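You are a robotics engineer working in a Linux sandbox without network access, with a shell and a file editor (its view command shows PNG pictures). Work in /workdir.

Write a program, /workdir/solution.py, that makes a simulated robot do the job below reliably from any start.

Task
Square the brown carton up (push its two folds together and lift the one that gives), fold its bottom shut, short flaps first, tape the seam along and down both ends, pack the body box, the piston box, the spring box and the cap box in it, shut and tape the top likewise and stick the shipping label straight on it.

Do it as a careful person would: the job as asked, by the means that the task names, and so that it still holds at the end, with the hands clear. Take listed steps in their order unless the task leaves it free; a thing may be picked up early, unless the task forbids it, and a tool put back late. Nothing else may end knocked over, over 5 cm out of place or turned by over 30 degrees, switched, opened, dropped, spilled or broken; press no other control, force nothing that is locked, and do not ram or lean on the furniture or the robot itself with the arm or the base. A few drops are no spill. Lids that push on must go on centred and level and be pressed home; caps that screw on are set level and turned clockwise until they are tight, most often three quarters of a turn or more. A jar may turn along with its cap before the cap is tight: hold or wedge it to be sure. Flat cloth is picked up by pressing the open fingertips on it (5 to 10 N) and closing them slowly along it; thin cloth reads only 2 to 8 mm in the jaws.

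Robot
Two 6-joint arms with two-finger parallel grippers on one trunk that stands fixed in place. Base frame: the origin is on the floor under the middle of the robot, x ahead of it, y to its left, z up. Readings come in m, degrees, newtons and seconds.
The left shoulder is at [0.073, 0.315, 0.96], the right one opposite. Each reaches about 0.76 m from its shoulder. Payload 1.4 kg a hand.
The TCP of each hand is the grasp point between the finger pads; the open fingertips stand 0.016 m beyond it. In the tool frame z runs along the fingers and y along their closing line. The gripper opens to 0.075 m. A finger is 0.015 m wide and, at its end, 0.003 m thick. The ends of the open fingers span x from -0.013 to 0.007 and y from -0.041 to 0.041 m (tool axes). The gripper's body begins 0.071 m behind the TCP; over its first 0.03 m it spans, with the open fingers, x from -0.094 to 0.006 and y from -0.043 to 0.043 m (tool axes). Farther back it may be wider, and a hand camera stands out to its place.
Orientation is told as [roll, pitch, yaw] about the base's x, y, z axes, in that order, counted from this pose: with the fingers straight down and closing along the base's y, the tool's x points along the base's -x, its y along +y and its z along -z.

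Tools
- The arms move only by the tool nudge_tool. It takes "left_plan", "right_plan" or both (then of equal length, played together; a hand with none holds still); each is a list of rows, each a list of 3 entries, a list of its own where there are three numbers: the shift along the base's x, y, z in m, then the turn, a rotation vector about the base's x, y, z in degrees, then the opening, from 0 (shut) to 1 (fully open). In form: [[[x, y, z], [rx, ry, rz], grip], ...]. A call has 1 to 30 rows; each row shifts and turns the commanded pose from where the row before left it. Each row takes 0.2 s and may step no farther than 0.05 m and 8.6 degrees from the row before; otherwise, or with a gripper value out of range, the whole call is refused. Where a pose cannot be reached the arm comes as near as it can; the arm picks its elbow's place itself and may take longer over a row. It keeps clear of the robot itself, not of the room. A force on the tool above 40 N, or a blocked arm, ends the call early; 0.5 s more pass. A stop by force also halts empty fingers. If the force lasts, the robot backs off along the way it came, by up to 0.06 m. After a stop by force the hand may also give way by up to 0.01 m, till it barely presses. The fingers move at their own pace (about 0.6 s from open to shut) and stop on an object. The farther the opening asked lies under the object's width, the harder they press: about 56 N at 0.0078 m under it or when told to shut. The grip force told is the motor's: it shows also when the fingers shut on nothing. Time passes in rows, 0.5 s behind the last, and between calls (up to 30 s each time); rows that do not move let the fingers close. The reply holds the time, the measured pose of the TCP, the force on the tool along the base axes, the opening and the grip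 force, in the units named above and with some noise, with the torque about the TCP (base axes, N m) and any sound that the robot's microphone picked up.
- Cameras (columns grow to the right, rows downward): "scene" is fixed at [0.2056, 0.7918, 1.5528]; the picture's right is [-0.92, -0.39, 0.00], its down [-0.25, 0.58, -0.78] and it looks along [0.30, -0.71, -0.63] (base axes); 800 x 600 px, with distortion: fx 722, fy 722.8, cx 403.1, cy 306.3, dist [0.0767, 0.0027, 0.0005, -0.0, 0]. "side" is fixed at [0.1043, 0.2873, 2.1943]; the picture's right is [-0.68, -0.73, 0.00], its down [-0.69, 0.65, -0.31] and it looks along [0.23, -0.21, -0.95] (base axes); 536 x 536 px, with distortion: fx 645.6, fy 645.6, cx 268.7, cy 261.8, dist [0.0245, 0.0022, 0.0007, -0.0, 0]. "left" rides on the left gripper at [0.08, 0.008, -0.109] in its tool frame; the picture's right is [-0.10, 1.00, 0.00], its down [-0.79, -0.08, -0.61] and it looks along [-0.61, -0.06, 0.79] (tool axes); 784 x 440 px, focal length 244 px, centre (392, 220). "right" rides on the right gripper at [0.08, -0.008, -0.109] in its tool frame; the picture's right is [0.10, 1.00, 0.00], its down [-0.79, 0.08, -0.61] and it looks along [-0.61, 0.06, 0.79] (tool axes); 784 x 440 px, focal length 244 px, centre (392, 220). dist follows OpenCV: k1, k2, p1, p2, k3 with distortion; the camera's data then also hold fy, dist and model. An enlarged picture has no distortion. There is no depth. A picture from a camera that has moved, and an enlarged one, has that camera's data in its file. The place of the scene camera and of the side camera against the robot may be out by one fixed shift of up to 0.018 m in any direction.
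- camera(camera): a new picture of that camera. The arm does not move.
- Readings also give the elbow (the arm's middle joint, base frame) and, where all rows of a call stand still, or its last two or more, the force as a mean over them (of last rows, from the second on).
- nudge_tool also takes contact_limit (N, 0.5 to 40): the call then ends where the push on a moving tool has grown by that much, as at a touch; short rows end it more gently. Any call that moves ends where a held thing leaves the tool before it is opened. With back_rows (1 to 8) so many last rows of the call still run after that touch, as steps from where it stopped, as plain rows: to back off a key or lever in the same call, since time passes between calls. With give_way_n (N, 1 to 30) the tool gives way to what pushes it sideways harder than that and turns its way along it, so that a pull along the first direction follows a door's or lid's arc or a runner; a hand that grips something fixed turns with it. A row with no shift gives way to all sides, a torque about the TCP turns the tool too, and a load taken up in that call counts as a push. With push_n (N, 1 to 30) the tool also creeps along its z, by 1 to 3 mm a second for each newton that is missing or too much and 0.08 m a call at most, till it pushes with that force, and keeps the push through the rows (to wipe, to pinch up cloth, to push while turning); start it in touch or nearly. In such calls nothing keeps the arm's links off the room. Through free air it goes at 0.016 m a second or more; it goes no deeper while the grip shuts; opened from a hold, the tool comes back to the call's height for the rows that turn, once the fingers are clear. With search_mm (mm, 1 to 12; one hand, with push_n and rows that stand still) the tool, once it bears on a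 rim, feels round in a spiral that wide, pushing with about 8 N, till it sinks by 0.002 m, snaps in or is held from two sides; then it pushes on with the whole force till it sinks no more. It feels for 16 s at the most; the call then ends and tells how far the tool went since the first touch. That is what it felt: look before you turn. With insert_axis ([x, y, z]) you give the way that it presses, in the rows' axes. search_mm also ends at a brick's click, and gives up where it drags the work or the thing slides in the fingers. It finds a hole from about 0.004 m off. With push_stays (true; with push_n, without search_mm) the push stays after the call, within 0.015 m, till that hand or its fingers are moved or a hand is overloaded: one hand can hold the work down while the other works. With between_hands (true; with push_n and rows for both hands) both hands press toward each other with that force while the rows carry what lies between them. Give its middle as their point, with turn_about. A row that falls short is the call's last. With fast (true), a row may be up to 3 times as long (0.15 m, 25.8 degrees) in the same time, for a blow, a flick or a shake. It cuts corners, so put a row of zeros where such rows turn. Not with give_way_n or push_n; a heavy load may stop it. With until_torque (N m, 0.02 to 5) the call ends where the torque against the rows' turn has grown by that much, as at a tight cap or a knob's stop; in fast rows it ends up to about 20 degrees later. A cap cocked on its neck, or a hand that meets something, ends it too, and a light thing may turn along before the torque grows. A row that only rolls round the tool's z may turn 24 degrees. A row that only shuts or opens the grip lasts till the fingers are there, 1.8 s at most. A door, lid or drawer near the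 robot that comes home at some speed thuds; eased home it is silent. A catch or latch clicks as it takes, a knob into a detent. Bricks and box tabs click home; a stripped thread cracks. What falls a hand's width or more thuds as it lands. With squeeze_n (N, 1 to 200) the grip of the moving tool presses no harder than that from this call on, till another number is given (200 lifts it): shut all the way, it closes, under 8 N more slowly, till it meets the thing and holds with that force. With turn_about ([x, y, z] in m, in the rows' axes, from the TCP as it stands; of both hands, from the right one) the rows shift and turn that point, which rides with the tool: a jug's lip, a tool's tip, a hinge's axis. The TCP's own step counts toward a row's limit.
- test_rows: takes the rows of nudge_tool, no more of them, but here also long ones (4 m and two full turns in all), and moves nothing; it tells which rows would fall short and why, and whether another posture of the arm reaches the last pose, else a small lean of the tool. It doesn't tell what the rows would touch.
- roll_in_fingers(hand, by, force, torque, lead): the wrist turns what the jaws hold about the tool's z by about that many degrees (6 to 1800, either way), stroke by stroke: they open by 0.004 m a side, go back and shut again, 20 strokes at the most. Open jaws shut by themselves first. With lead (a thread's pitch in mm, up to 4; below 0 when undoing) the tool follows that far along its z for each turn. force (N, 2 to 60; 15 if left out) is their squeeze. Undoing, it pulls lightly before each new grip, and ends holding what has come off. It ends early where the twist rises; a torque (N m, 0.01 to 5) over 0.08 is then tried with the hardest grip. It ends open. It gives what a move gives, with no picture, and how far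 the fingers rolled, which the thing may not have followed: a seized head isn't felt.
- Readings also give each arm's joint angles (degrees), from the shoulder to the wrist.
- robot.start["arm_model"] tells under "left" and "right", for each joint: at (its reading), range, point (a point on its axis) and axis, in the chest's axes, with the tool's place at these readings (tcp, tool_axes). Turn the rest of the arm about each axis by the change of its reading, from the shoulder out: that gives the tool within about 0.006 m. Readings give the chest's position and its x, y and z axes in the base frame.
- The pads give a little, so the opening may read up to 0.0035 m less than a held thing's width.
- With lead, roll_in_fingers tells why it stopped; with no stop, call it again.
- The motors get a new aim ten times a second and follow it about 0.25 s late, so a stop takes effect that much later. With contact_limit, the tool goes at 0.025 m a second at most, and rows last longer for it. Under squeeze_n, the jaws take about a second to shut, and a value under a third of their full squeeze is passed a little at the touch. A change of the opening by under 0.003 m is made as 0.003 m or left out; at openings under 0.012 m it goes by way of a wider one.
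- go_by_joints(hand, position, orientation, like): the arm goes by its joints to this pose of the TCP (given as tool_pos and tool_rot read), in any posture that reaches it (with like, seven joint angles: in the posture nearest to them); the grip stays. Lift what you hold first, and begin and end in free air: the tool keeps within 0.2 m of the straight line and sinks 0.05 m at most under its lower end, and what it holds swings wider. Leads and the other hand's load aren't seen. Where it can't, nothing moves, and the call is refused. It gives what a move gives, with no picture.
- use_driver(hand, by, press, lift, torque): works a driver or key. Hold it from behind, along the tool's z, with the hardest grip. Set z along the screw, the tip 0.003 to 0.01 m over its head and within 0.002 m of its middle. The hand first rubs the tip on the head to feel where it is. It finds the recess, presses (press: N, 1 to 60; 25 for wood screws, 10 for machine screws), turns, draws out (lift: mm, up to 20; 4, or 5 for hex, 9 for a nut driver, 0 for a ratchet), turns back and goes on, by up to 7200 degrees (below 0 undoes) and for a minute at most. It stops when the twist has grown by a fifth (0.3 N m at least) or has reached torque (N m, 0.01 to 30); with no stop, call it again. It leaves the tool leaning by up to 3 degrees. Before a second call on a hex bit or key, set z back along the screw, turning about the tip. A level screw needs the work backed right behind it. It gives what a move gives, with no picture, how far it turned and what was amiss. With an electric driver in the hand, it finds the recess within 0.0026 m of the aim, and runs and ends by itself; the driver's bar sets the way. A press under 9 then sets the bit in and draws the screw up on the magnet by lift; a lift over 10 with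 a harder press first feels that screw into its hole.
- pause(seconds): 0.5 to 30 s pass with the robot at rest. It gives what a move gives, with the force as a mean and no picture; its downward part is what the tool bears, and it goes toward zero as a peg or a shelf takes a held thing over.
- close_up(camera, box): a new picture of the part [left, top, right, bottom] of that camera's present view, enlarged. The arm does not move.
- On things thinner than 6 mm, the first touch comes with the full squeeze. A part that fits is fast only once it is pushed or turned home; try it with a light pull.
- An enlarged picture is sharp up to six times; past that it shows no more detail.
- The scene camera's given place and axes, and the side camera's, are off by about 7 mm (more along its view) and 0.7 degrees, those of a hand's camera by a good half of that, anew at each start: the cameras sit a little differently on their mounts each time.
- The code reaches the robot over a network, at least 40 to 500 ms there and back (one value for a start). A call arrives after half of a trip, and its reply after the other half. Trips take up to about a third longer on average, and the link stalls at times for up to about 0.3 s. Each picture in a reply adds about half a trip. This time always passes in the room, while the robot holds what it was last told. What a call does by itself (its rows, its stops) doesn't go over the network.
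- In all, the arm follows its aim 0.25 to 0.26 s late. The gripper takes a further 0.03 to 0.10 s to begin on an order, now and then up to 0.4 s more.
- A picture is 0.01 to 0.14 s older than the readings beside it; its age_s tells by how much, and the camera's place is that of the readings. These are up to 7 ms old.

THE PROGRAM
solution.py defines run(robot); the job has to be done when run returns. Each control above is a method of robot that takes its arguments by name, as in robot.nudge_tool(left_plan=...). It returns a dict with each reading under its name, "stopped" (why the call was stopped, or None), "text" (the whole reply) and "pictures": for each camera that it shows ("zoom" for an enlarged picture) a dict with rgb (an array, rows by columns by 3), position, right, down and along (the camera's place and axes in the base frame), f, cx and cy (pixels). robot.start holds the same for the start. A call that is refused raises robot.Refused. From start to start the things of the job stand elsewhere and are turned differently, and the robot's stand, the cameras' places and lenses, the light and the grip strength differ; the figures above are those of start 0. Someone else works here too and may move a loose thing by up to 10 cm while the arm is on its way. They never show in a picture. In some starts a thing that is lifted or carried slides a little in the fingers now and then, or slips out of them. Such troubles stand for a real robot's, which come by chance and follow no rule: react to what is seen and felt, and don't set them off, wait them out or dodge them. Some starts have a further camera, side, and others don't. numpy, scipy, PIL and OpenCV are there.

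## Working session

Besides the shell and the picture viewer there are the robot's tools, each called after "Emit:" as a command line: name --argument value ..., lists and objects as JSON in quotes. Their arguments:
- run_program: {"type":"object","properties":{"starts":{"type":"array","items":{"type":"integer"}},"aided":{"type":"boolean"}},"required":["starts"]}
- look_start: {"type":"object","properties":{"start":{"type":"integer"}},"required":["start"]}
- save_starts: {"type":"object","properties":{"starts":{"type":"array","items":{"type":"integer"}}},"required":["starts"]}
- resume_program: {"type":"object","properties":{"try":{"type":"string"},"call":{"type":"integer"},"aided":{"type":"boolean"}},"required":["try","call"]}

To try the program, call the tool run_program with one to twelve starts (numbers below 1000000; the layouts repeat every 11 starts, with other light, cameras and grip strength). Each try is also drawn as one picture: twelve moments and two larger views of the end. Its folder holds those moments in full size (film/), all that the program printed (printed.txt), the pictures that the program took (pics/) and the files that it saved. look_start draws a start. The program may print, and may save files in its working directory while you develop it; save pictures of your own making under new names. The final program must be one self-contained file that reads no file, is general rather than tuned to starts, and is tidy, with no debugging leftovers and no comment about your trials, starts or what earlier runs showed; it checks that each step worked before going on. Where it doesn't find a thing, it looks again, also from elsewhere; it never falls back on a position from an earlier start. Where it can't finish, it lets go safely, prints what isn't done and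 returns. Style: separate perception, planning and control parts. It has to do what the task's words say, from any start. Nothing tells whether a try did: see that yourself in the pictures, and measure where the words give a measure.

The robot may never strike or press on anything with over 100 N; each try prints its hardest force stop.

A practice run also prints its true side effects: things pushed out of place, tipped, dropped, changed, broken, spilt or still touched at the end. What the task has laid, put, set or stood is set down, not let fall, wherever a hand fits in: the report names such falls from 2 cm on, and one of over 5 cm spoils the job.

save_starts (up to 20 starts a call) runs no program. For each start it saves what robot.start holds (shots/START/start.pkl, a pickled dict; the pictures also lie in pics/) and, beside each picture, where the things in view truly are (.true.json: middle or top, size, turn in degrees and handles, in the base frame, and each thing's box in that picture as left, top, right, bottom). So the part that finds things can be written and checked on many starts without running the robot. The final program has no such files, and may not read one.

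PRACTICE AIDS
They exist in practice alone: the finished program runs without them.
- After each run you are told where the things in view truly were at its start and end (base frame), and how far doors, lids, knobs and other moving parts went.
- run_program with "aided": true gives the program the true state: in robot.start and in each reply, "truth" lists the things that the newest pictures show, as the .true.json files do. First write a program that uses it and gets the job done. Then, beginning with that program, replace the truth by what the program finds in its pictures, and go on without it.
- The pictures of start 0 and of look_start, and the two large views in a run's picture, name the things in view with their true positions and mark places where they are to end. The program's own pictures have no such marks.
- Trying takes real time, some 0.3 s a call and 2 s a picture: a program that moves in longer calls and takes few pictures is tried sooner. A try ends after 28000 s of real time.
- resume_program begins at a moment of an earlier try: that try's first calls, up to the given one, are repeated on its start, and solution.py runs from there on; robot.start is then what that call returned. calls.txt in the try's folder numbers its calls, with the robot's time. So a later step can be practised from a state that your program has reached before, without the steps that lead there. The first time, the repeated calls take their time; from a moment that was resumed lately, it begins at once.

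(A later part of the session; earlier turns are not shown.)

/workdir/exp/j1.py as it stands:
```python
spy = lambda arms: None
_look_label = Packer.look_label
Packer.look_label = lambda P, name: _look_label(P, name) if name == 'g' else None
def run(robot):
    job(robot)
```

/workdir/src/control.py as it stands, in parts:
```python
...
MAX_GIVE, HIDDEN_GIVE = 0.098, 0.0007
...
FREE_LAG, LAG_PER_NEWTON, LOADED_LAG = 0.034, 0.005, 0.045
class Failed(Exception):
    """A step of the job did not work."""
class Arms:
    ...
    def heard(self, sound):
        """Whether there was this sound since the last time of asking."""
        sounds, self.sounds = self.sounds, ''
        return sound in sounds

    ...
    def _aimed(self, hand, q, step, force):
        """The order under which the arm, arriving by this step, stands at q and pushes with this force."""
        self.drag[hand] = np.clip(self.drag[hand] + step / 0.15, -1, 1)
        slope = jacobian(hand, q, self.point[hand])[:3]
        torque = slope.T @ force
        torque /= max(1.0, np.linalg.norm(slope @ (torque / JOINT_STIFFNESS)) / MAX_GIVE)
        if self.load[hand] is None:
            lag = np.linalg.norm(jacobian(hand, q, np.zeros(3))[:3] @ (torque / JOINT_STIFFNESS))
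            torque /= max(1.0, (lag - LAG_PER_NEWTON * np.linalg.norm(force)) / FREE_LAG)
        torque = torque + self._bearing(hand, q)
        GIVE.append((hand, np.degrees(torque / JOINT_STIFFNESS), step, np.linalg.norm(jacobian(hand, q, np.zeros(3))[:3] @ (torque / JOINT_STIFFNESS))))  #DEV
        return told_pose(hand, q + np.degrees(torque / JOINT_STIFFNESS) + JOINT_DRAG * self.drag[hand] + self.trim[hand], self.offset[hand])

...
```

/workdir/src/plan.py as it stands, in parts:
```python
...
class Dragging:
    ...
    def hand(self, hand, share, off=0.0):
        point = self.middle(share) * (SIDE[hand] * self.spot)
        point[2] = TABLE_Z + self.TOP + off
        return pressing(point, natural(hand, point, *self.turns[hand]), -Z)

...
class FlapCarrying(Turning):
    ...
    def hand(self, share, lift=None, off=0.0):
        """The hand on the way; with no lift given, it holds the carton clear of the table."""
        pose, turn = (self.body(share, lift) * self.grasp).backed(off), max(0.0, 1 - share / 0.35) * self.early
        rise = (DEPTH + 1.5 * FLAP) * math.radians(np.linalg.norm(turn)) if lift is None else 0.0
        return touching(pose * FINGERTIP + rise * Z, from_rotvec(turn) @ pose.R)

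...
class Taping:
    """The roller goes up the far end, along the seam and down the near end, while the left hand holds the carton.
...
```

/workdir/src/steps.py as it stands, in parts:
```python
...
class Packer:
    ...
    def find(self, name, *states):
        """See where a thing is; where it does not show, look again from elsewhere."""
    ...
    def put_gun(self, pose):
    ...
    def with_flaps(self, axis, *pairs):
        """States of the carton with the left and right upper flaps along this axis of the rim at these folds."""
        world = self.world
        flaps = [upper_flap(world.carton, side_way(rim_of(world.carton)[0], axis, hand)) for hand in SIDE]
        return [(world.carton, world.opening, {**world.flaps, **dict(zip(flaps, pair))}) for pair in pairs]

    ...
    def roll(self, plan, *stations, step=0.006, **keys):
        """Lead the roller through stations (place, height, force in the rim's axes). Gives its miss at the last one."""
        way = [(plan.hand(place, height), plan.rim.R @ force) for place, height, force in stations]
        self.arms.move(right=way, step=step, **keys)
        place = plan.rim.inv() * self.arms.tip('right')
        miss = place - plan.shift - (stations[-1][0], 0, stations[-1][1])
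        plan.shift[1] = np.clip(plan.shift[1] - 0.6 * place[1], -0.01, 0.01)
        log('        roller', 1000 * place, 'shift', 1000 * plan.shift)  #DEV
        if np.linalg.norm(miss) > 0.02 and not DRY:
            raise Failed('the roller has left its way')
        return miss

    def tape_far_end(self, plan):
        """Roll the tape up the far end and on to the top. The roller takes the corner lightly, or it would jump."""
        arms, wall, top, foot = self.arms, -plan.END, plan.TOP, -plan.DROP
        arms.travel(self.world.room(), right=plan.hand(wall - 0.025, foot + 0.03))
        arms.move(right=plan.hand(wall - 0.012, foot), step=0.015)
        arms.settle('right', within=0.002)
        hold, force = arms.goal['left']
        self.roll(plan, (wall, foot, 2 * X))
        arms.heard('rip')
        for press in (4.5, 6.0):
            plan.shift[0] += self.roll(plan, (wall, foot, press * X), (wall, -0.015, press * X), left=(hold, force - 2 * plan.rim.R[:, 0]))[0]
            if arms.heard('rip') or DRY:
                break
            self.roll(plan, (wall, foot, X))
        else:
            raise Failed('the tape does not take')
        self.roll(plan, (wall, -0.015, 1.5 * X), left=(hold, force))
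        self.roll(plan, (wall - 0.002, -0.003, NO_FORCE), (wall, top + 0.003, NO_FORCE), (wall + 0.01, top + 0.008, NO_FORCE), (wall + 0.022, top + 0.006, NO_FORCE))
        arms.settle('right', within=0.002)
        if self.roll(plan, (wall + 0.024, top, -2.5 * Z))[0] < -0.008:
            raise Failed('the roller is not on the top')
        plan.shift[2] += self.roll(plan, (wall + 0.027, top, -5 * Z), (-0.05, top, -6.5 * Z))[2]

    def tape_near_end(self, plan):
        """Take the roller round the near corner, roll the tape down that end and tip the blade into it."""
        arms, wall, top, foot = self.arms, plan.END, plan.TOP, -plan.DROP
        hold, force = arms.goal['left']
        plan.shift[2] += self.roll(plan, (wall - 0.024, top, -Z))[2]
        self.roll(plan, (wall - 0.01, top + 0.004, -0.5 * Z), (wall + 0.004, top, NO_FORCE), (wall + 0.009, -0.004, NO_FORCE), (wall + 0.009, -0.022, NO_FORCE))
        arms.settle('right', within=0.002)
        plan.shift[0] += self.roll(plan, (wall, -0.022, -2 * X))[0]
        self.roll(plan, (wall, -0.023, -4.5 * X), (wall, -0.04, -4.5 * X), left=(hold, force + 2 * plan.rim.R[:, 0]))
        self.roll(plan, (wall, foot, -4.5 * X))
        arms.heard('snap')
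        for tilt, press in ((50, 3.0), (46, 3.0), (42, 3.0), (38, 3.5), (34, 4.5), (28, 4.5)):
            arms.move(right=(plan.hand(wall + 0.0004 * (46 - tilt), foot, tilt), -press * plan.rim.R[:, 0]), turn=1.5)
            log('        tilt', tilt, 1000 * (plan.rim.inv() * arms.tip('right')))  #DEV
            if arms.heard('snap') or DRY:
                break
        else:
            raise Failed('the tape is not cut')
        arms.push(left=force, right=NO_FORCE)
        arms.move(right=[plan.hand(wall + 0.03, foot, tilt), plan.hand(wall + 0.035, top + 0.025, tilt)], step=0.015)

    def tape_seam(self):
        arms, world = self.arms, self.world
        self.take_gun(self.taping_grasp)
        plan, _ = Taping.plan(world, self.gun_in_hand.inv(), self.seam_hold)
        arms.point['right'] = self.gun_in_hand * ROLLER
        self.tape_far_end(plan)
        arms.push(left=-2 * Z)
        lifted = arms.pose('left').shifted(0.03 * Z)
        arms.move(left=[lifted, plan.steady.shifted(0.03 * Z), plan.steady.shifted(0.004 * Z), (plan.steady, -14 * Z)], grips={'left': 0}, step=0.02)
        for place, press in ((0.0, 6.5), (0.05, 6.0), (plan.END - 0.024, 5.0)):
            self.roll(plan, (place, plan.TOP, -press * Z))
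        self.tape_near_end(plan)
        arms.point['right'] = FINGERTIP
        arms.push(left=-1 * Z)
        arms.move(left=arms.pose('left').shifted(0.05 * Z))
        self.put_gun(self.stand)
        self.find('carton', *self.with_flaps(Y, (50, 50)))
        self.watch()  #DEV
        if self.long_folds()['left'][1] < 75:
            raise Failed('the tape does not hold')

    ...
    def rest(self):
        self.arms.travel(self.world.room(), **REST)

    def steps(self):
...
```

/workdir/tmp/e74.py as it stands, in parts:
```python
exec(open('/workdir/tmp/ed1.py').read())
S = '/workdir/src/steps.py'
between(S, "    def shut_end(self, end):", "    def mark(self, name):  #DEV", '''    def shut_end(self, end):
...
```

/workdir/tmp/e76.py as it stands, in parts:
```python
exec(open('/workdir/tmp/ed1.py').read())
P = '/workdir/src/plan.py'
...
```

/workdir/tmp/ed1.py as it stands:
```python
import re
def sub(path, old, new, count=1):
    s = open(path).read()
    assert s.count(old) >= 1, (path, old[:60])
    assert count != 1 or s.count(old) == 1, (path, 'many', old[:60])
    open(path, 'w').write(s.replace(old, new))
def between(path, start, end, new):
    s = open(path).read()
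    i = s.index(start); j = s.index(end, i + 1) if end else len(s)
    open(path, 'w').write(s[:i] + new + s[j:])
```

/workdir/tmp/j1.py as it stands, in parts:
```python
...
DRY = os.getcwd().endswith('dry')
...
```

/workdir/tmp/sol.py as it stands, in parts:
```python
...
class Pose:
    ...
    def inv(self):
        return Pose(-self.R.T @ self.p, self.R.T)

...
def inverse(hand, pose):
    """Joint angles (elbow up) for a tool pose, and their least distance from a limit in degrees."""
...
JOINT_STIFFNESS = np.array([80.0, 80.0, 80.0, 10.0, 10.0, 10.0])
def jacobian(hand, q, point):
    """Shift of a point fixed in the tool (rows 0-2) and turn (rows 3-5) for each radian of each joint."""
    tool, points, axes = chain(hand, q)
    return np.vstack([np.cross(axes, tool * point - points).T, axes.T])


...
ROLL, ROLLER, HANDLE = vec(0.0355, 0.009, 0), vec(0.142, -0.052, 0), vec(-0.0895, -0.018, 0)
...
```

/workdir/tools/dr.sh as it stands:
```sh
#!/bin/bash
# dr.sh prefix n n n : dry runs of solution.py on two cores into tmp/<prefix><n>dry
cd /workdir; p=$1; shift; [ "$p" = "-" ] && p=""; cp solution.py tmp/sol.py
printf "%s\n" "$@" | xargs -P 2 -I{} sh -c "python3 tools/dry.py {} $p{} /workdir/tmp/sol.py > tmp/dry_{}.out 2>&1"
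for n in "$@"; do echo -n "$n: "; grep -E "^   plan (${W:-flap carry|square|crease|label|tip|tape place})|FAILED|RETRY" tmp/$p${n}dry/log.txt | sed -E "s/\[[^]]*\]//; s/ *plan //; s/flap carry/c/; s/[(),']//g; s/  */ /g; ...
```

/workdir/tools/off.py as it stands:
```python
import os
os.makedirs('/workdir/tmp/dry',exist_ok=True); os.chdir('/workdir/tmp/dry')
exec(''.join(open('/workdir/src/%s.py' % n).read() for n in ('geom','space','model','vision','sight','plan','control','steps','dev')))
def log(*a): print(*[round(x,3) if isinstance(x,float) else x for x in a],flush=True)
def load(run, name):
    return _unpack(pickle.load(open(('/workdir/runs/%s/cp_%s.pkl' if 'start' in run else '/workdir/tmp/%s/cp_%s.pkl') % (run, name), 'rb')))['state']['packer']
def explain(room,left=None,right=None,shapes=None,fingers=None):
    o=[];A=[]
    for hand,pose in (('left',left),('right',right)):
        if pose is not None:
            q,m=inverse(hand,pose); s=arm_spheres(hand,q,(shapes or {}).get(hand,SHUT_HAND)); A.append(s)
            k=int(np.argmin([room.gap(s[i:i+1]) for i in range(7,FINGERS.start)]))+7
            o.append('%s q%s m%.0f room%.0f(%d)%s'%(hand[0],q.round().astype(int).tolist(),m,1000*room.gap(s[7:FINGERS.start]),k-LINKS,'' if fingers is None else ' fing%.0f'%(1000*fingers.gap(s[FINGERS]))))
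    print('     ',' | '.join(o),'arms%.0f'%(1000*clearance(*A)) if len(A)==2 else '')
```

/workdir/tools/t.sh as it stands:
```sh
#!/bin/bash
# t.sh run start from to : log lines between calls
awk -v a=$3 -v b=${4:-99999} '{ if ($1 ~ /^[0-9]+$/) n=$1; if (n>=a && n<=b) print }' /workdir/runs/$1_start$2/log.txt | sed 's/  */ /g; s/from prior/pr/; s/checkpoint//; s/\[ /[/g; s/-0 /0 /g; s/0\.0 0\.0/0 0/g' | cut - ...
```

```bash
cd /workdir && cat > tmp/cap.py <<'E'
exec(open('/workdir/tools/off.py').read())
for s in (62, 58, 41):
  for cp in ('long-1','long1'):
    P = load('074_start%d'%s, cp)
    w = P['world'] if isinstance(P, dict) else P.world
    g = (P['taping_grasp'] if isinstance(P, dict) else P.taping_grasp)
    sh = (P['seam_hold'] if isinstance(P, dict) else P.seam_hold)
    plan,_ = Taping.plan(w, g, sh)
    pt = g.inv() * ROLLER
    out=[]
    for place,h,f in ((-plan.END,-0.04,X),(-0.05,plan.TOP,-Z),(0.0,plan.TOP,-Z),(0.05,plan.TOP,-Z),(0.09,plan.TOP,-Z),(plan.END,-0.03,-X),(plan.END,-0.05,-X)):
        q = inverse('right', plan.hand(place,h))[0]
        J = jacobian('right', q, pt)[:3]; t = J.T @ (plan.rim.R @ f)
        give = np.linalg.norm(J @ (t/JOINT_STIFFNESS))
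        J0 = jacobian('right', q, np.zeros(3))[:3]
        lag = J0 @ (t/JOINT_STIFFNESS)
        sag = J0 @ (jacobian('right', q, g.inv().p)[2]*4.0/JOINT_STIFFNESS)
        out.append('%.1fN lag/N %.0f tot5 %.0f tot6.5 %.0f' % (MAX_GIVE/give, 1000*np.linalg.norm(lag), 1000*np.linalg.norm(5*lag+sag), 1000*np.linalg.norm(6.5*lag+sag)))
    print(s, cp, '\n     '.join(out))
E
python3 tmp/cap.py 2>&1 | tail -60
```

```text
   plan tape [ 14.     6.64  54.47   0.06  80.   -42.2  -60.97] 0.239
62 long-1 4.8N lag/N 11 tot5 42 tot6.5 54
     9.4N lag/N 8 tot5 6 tot6.5 18
     6.6N lag/N 11 tot5 11 tot6.5 26
     5.7N lag/N 12 tot5 15 tot6.5 33
     7.0N lag/N 10 tot5 11 tot6.5 27
     9.6N lag/N 6 tot5 44 tot6.5 50
     9.6N lag/N 6 tot5 44 tot6.5 49
   plan tape [ 13.97  15.14  54.    -0.01  77.91 -54.53 -62.82] 0.173
62 long1 4.7N lag/N 11 tot5 44 tot6.5 56
     6.8N lag/N 11 tot5 9 tot6.5 25
     5.6N lag/N 12 tot5 14 tot6.5 32
     5.5N lag/N 12 tot5 15 tot6.5 34
     6.5N lag/N 11 tot5 12 tot6.5 29
     9.2N lag/N 6 tot5 49 tot6.5 55
     9.2N lag/N 6 tot5 48 tot6.5 55
   plan tape [ 11.44  11.81  54.     0.06  79.29 -45.3  -57.21] 0.231
58 long-1 4.9N lag/N 11 tot5 45 tot6.5 57
     7.8N lag/N 10 tot5 8 tot6.5 22
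     6.0N lag/N 12 tot5 13 tot6.5 30
     5.6N lag/N 12 tot5 15 tot6.5 34
     6.7N lag/N 11 tot5 12 tot6.5 28
     9.3N lag/N 6 tot5 49 tot6.5 55
     9.3N lag/N 6 tot5 48 tot6.5 54
   plan tape [ 14.     5.02  54.04   0.    69.42 -50.51 -49.41] -0.141
58 long1 4.8N lag/N 12 tot5 47 tot6.5 59
     7.9N lag/N 10 tot5 7 tot6.5 22
     6.0N lag/N 12 tot5 12 tot6.5 30
     5.3N lag/N 13 tot5 16 tot6.5 35
     6.1N lag/N 12 tot5 13 tot6.5 31
     8.8N lag/N 7 tot5 54 tot6.5 61
     8.8N lag/N 7 tot5 54 tot6.5 61
   plan tape [  8.48   1.15  54.    -0.01  80.   -42.87 -70.31] 0.214
41 long-1 4.9N lag/N 10 tot5 42 tot6.5 54
     11.8N lag/N 7 tot5 4 tot6.5 15
     7.4N lag/N 10 tot5 9 tot6.5 23
     5.4N lag/N 12 tot5 16 tot6.5 34
     5.9N lag/N 12 tot5 15 tot6.5 32
     10.0N lag/N 5 tot5 51 tot6.5 57
     10.0N lag/N 5 tot5 51 tot6.5 56
   plan tape [ 14.    14.34  54.    -0.01  80.   -54.54 -65.53] 0.14
41 long1 4.9N lag/N 11 tot5 44 tot6.5 55
     6.8N lag/N 11 tot5 10 tot6.5 26
     5.6N lag/N 12 tot5 14 tot6.5 32
     5.3N lag/N 13 tot5 16 tot6.5 35
     6.1N lag/N 12 tot5 13 tot6.5 31
     9.1N lag/N 6 tot5 53 tot6.5 60
     9.1N lag/N 6 tot5 52 tot6.5 59
```

```bash
cd /workdir && cat > tmp/e75.py <<'E'
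exec(open('/workdir/tmp/ed1.py').read())
C, S = '/workdir/src/control.py', '/workdir/src/steps.py'
between(C, "        slope = jacobian(hand, q, self.point[hand])[:3]\n        torque = slope.T @ force\n", "        torque = torque + self._bearing", '''        slope, tcp_slope = (jacobian(hand, q, point)[:3] for point in (self.point[hand], np.zeros(3)))
        torque, free = slope.T @ force, self.load[hand] is None
        torque /= max(1.0, np.linalg.norm((slope if free else tcp_slope) @ (torque / JOINT_STIFFNESS)) / MAX_GIVE)
        if free:
            lag = np.linalg.norm(tcp_slope @ (torque / JOINT_STIFFNESS))
            torque /= max(1.0, (lag - LAG_PER_NEWTON * np.linalg.norm(force)) / FREE_LAG)
''')
sub(S, "if np.linalg.norm(miss) > 0.02 and not DRY:", "if np.linalg.norm(miss / (1.5, 1, 1)) > 0.02 and not DRY:")
sub(S, "for press in (4.5, 6.0):", "for press in (4.8, 6.5):")
sub(S, "(wall + 0.027, top, -5 * Z), (-0.05, top, -6.5 * Z))[2]", "(wall + 0.027, top, -5 * Z), (-0.05, top, -6 * Z))[2]")
between(S, "        self.roll(plan, (wall, -0.023, -4.5 * X), (wall, -0.04, -4.5 * X)", "        arms.heard('snap')\n        for tilt", '''        arms.heard('rip')
        for press in (5.0, 6.5):
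            self.roll(plan, (wall, -0.023, -press * X), (wall, -0.04, -press * X), left=(hold, force + 2 * plan.rim.R[:, 0]))
            self.roll(plan, (wall, foot, -press * X))
            if arms.heard('rip') or DRY:
                break
            self.roll(plan, (wall, foot, -X), (wall, -0.02, -X))
        else:
            raise Failed('the tape does not take')
''')
sub(S, '''        for place, press in ((0.0, 6.5), (0.05, 6.0), (plan.END - 0.024, 5.0)):
            self.roll(plan, (place, plan.TOP, -press * Z))
''', '''        for place, press in ((0.0, 6.0), (0.05, 5.7), (plan.END - 0.024, 5.0)):
            arms.heard('rip')
            self.roll(plan, (place, plan.TOP, -press * Z))
            if not arms.heard('rip') and not DRY:
                raise Failed('the tape does not unroll')
''')
sub(S, '''        self.put_gun(self.stand)
        self.find('carton', *self.with_flaps(Y, (50, 50)))
''', '''        self.put_gun(self.stand)
        self.rest()
        self.find('carton', *self.with_flaps(Y, (50, 50)))
''')
E
python3 tmp/e75.py && tools/mk.sh exp/j1.py && cat exp/m1.py && CUT=200 tools/t.sh 074 56 55 90
```

```text
CP = []
def begin(robot, resume=None):
    robot = Counted(robot)
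    if resume:
        arms = Arms(robot); P = restore(*resume, arms)['packer']; P.arms = P.eyes.arms = arms; P.eyes.world = P.world; _CAMS['all'] = P.eyes.cameras.fixed
    else:
        P = Packer(robot); arms = P.arms
    WORLD.append(P.world)
    def cp(name):
        checkpoint(name, arms, {'packer': P})
    CP[:] = [cp]
    return P, arms, P.world, cp
def peek(P, hand, target, eye, name, radius=0.09):
    arms = P.arms
    arms.travel(P.world.room(), **{hand: plan_look(P.world.room(), hand, target, eye, arms.shape(hand))})
    _CAMS[hand] = arms.picture(hand); zoom(arms, hand, target, radius, name)
def peek_tape(P):
    rim = rim_of(P.world.carton)[0]
    peek(P, 'left', rim * vec(0.11, 0, -0.02), rim * vec(0.22, -0.10, 0.08), 'near')
    peek(P, 'left', rim * vec(-0.11, 0, -0.02), rim * vec(-0.19, -0.14, 0.08), 'far')
def job(robot, resume=None, first=0, last=None):
    go(begin(robot, resume)[0], first, last)
def go(P, first=0, last=None):
    names = 'survey gun square up bottom placed packed top label home rest'.split()
    try:
        for name, (_, step) in list(zip(names, P.steps()))[names.index(first) if first else 0:names.index(last) + 1 if last else None]:
            t = time.process_time(); step(); CP[0](name); log('   cpu', time.process_time() - t)
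    except (Failed, AssertionError) as e:
        log('!! FAILED', _N[0], e)
    except Exception:
        import traceback; log('!! FAILED', _N[0], traceback.format_exc())
if DRY:
    exec(open('/workdir/src/keys.py').read())
    def _survey(P):
        n = which(P.arms.robot); w = P.world; L = _LAYOUT[n % 11]; G = pickle.load(open('/workdir/tmp/worlds.pkl', 'rb'))
        for k, name in NAMES.items():
            w.note(k, Pose(*G[n % 11][k]) if n % 11 in G else Pose(L[name]['centre'], rot(Z, L[name]['yaw'])))
        w.edge, w.gun_home = w.tray.p[0] - 0.16, w.gun; P.arms.travel(UNKNOWN_ROOM, **REST)
    def _follow(E, name, *states, views=None):
        if states and E.world.opening < 5: E.world.opening = states[0][1]
        if E.world.opening == 88: E.world.opening = 90
        E.support = 1.0
        return True
    Packer.survey, Eyes.follow = _survey, _follow
    Eyes.look = lambda *a: []
    Packer.look_label = Packer.watch = lambda *a: None
    spy = lambda arms: None
    Eyes.on_feeder, Eyes.laid_label = (lambda E: False), (lambda E, p: p)
    Eyes.patch = lambda *a: np.ones((4, 4), bool)
55 survey t114 R 402 141 915 e -1 -2 -0/0 0 0 F -1 -3 0 w75
57 survey t119 R 300 -362 1032 e 0 -2 2/0 -1 0 F 1 1 1 w75
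 calibrated 0.85 edge 0.288 -0.164 slit 0.335
 see 61 carton 0.98 (siscleri) at [0.42 0.008 0.742] h-69 pr [0. 0.] 0.1 open 2/2 ERR -1.2 -1.0 0.3 | -0.0 -0.0 -0.1
 see 61 gun 0.71 (siscleri) at [0.483 -0.299 0.769] h-2 pr [0. 0.] 0.1 tilt 0 ERR 2.2 -1.2 0.0 | 0 0 0.2
 see 61 label 0.86 (siscleri) at [0.381 -0.494 0.815] h-101 pr [1. -0.] 0.3 tilt 0 ERR -0.2 -3.3 0.5 | 0 0 0.4
 see 61 body box 0.86 (siscleri) at [0.392 0.294 0.762] h92 pr [1. -0.] 0.6 tilt 0 ERR -0.7 0.5 0.0 | 0 0 0.0
 see 61 piston box 0.93 (siscleri) at [0.392 0.205 0.762] h87 pr [1. -0.] 0.0 tilt 0 ERR -0.9 -0.1 0.0 | 0 0 -0.1
 see 61 spring box 0.87 (siscleri) at [0.515 0.293 0.762] h89 pr [1. -1.] 0.9 tilt 0 ERR -0.1 0.7 0.0 | 0 0 0.0
 see 61 cap box 0.94 (siscleri) at [0.514 0.204 0.762] h93 pr [0. -1.] 0.3 tilt 0 ERR -0.8 0.2 0.0 | 0 0 0.4
 gauge [0.3 0.5 0. ] -0.139 {'carton': [-1.0, -1.0], 'gun': [2.0, -1.0], 'label': [-1.0, -3.0], 'tray': [-1.0, 1.0], 'body box': [0.0, 1.0], 'piston box': [-0.0, 1.0], 'spring box': [1.0, 1.0], 'cap b
==  survey call 61
 cpu 22.026
 plan stand [0.351 -0.349 179.546 16. -0.057] 0.765 0.518 [0.063 -0.05 ]
 plan turn [0.418 -0.082 -45.138 10.123 -0.062] 2.058
62 go t136 L 300 360 1033 e 0 0 3/0 -1 0 F 0 0 1 w75 | R 421 -316 844 e 0 -1 -2/0 0 0 F -1 0 0 w75
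63 move t137 L 300 361 1033 e 0 1 3/0 -1 0 F 0 0 1 w0 | R 421 -316 844 e 0 -1 -2/0 0 0 F 0 0 2 w53
 see 67 gun 0.72 (siscleri) at [0.484 -0.299 0.769] h-2 pr [0. 0.] 0.2 tilt 0 ERR 2.1 -0.6 0.0 | 0 0 0.3
68 <lambda> t139 R 421 -316 845 e 0 -1 -1/0 0 0 F 1 0 -1 w53
 see 72 gun 0.72 (siscleri) at [0.484 -0.299 0.769] h-2 pr [0. -0.] 0.0 tilt 0 ERR 2.1 -0.6 0.0 | 0 0 0.2
73 move t141 R 418 -316 770 e -3 -1 -1/0 0 0 F 0 0 0 w53
74 move t142 R 420 -315 769 e -1 0 -2/0 0 0 F -1 0 0 w53
75 move t144 R 420 -315 769 e -1 0 -2/0 0 0 F -2 0 0 w22
76 move t146 R 419 -315 854 e -2 1 -2/0 0 0 F 0 1 -5 w22
77 put_gun t149 R 360 -51 865 e -1 -1 -1/0 1 0 F 1 0 -5 w22
78 move t150 R 357 -52 792 e -4 -1 -0/0 1 0 F 0 0 -4 w22
79 move t151 R 358 -53 788 e -3 -3 -5/-1 1 0 F -1 -1 -4 w22
80 move t152 R 361 -50 790 e 0 0 -2/0 0 0 F 1 0 -4 w22
81 move t153 R 357 -51 784 e -4 0 3/0 1 0 F -2 0 3 w22
82 move t156 R 357 -51 784 e -4 -1 4/0 1 0 F -1 1 0 w53
83 move t157 R 361 -48 855 e 0 2 -1/0 0 0 F 0 1 -1 w53
 see 87 gun 0.65/0.65/0.65/0.65 (siscleri) at [0.414 -0.083 0.781] h-45 pr [-3. -1.] 0.2 tilt 0 ERR 2.5 -1.9 -1.0 | 0 0 0.5
89 <lambda> t167 R 362 -57 856 e 0 -1 -2/0 0 0 F 1 1 2 w53
 see 93 gun 0.54/0.54/0.54/0.54 (siscleri) at [0.413 -0.083 0.781] h-45 pr [-1. 1.] 0.1 tilt 0 ERR 1.5 -1.3 -1.0 | 0 0 0.4
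```

```bash
cd /workdir && grep -n "RETRY\|STOP\|ledge\|checkpoint" runs/074_start56/log.txt | head -12 | cut -c1-200; n=$(grep -m1 RETRY runs/074_start56/log.txt | awk '{print $3}'); CUT=230 tools/t.sh 074 56 $((n-22)) $((n+2)); grep -n "class Squaring" -A62 src/plan.py
```

```text
48:== checkpoint survey call 61
82:== checkpoint gun call 108
96:== checkpoint blank call 125
121:   ledge 0.003
128:   !! STOP 158 stopped in row 9 (left hand): the force on the tool passed its limit at 40 N (the readings are from after the  ['stopped in row 9 (left hand): the force on the tool passed its limit
129:!! RETRY 158 square_up an arm was stopped
151:== checkpoint blank call 190
175:   ledge 0.003
187:== checkpoint square call 234
201:== checkpoint up call 250
283:== checkpoint short-1 call 288
300:== checkpoint turned-1 call 307
136 move t222 L 396 53 757 e -1 2 -1/0 0 0 F -1 1 3 w0 | R 457 -234 765 e 0 0 -1/0 0 0 F 1 0 0 w75
137 move t223 L 396 53 757 e -1 3 1/0 0 0 F 0 0 4 w0 | R 458 -234 764 e 0 -1 0/0 0 0 F -2 0 4 w75
138 move t224 L 396 53 757 e -1 3 3/0 0 0 F -2 1 5 w0
 table 0.002 0.002
139 move t225 R 458 -234 764 e 0 -1 0/0 0 0 F -1 1 5 w75
140 move t228 L 410 49 762 e 0 1 -1/0 0 0 F 0 1 1 w0
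141 move t229 L 408 50 761 e -2 2 -3/1 0 0 F 0 0 0 w0
142 move t230 L 409 48 763 e -2 0 -1/0 0 0 F 0 1 0 w0
143 move t230 L 411 47 764 e 1 0 0/0 0 0 F 1 -1 0 w0
144 move t232 L 428 45 761 e 0 2 -2/0 0 0 F -1 0 0 w0
145 move t233 L 431 44 761 e 1 1 -0/0 0 0 F -1 1 0 w0
146 move t235 L 432 43 761 e 0 1 1/0 0 0 F -1 1 0 w0
147 move t236 L 435 42 760 e 1 -1 3/0 0 0 F -2 0 2 w0
148 move t237 L 437 41 760 e 1 -1 4/0 0 0 F -2 1 3 w0
149 move t238 L 439 40 760 e 2 -2 6/0 0 0 F -2 0 4 w0
150 move t239 L 440 40 760 e 2 -2 8/0 0 0 F -2 1 4 w0
 ledge 0.003
151 move t241 L 438 39 758 e -2 -1 -2/0 1 0 F -2 -1 10 w0
 see 153 carton 0.97 (sisc) at [0.555 -0.017 0.742] h-107 pr [13. -8.] 3.7 open 2/2 ERR -1.2 0.1 0.4 | 0.0 -0.0 -0.0
154 move t243 R 461 -219 765 e 1 4 1/1 0 1 F -2 -3 3 w75
155 move t245 L 437 37 758 e -2 -3 -1/-1 1 -1 F -3 2 12 w0 | R 468 -214 821 e 6 2 3/0 -2 0 F 0 -4 -1 w75
 see 157 carton 0.48/0.98 (sisc) at [0.558 -0.015 0.742] h-106 pr [3. 2.] 1.0 open 21/21 ERR -0.4 -0.4 -0.0 | -0.0 0.2 -0.1
158 move t248 L 443 36 760 e 6 -4 2/-1 -1 -1 F 1 0 0 w0 | R 472 -180 871 e -45 -150 6/-27 2 -22 F 0 1 0 w75
 !! STOP 158 stopped in row 9 (left hand): the force on the tool passed its limit at 40 N (the readings are from after the ['stopped in row 9 (left hand): the force on the tool passed its limit at 40 N (the readings are from after
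!! RETRY 158 square_up an arm was stopped
159 move t249 L 441 36 759 e -2 0 -1/0 0 0 F -1 0 -1 w0 | R 473 -179 871 e 1 1 0/0 0 0 F -1 -1 1 w75
160 move t251 L 445 34 763 e 2 -2 3/0 -1 0 F 0 0 -1 w20
60:class Squaring:
61-    """The left hand pins the bottom layer by the ledge of its flap; the right pushes the far fold in and lifts it."""
62-
63-    BOUNDS = [(-0.024, -0.018), (26, 29), (0, 6), (-0.034, -0.022), (-10, 40), (-10, 45), (0, 42), (-30, 25)]
64-    LEDGE, STEEP = -DEPTH / 2 - FLAP, 18
65-
66-    def __init__(self, carton, ledge, lean, twist, along, *lift):
67-        self.carton, self.ledge, self.along, self.floor = carton, ledge, along, 0.0
68-        self.first_lean, self.lean, self.twist, self.lift = self.STEEP, lean, twist, lift
69-
70-    def pin(self, inward, height, lean=None):
71-        """The left hand, so far inside the ledge's edge and so high over the table. It starts steep, and leans out of the rising flap's way."""
72-        return self.carton * touching(vec(self.ledge, self.LEDGE + inward, height - CARD / 2), rot(X, lean or self.first_lean) @ aim(0, self.twist))
73-
74-    def pin_force(self, lean):
75-        return self.carton.R @ vec(0, lean / 6, -15)
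76-
77-    def fold(self, opening, shift=(0, 0, 0)):
78-        """The right hand at the fold when the carton stands this far open."""
79-        first_lean, last_lean, roll, turn = self.lift
80-        share, angle = min(opening, 90) / 90, math.radians(opening)
81-        axes = rot(Y, 14 + roll * min(opening, 110) / 90) @ rot(X, first_lean + share * (last_lean - first_lean)) @ aim(90 + share * turn)
82-        corner = vec(LENGTH / 2 + WIDTH * math.cos(angle), self.along, CARD / 2 + WIDTH * math.sin(angle))
83-        below = 0.009 + 0.012 * min(1, opening / 40)
84-        beside = 0.002 + 0.004 * math.sin(angle) + below * max(0.0, -math.cos(angle)) / math.sin(max(angle, 1))
85-        return self.carton * touching(corner + (beside, 0, self.floor - below) + np.array(shift), axes, OUTER_TIP)
86-
87-    def ease(self, clutter, room):
88-        shapes = {'right': OPEN_HAND}
89-        marks = [ease(room, self.pin(0.004, 0.004, self.lean), self.fold(opening), shapes) for opening in (45, 90, 146)]
90-        return blend(marks + [ease(room, self.pin(-0.02, 0.004), self.fold(2, (0.014, 0, 0)), shapes, clutter)])
91-
92-    @classmethod
93-    def plan(cls, world):
94-        clutter, room = Room(world.clutter()), Room([TABLE] + world.clutter())
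95-        values, mark = best(lambda *values: cls(world.carton, *values).ease(clutter, room), cls.BOUNDS, enough=0.4)
96-        log('   plan square', values, mark)  #DEV
97-        plan = cls(world.carton, *values)
98-        plan.first_lean = plan.STEEP if world.opening < 20 else plan.lean
99-        return plan
100-
101-
102-def gun_spheres():
103-    handle = [(*(HANDLE + (x, 0, 0)), 0.018) for x in (-0.05, -0.025, 0, 0.025, 0.05)]
104-    roll = [(*(ROLL + 0.028 * level(angle)), GUN_HEIGHT) for angle in range(0, 360, 45)]
105-    nose = [(*(ROLLER + share * (ROLL - ROLLER) + (0, 0, z)), 0.015) for share in (0, 0.2, 0.4) for z in (-0.014, 0.014)]
106-    return np.array(handle + roll + nose)
107-
108-
109-GUN_SPHERES = gun_spheres()
110-GUN_GRIP = 0.7
111-
112-
113-def gun_grasp(facing, lean, along):
114-    """The tool in the gun's axes, across the handle. `facing` is 1 with the camera toward the nose, -1 toward the butt."""
115-    fingers = rot(Y, -lean) @ -Z
116-    return Pose((along, HANDLE[1], 0.002), axes_zx(fingers, facing * X))
117-
118-
119-def lying_gun(x, y, yaw, height=0.0):
120-    return Pose((x, y, TABLE_Z + GUN_HEIGHT + height), rot(Z, yaw))
121-
122-
```

```bash
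cd /workdir && time tools/dr.sh - 3 4
```

```text
3: square 0.984;c 0 R back 1 1.046;tape place 0.129;c 0 L front 1 1.187;tip 0.28;c 180 R L 1 1.187;tape place 0.103;c 180 L front 1 1.182;crease L 1 0.647;label place 0.065;label 1 -1 0.294; margin  arms 0.016
4: square 0.992;c 0 R back 1 0.423;tape place 0.175;c 0 L front 1 1.194;tip 0.273;c 180 R L 1 1.181;tape place 0.083;c 0 R back 1 1.196;crease L 1 0.56;label place 0.113;label 1 -1 0.307; margin  arms 0.006
real	2m34.449s
user	4m35.649s
sys	0m0.136s
```

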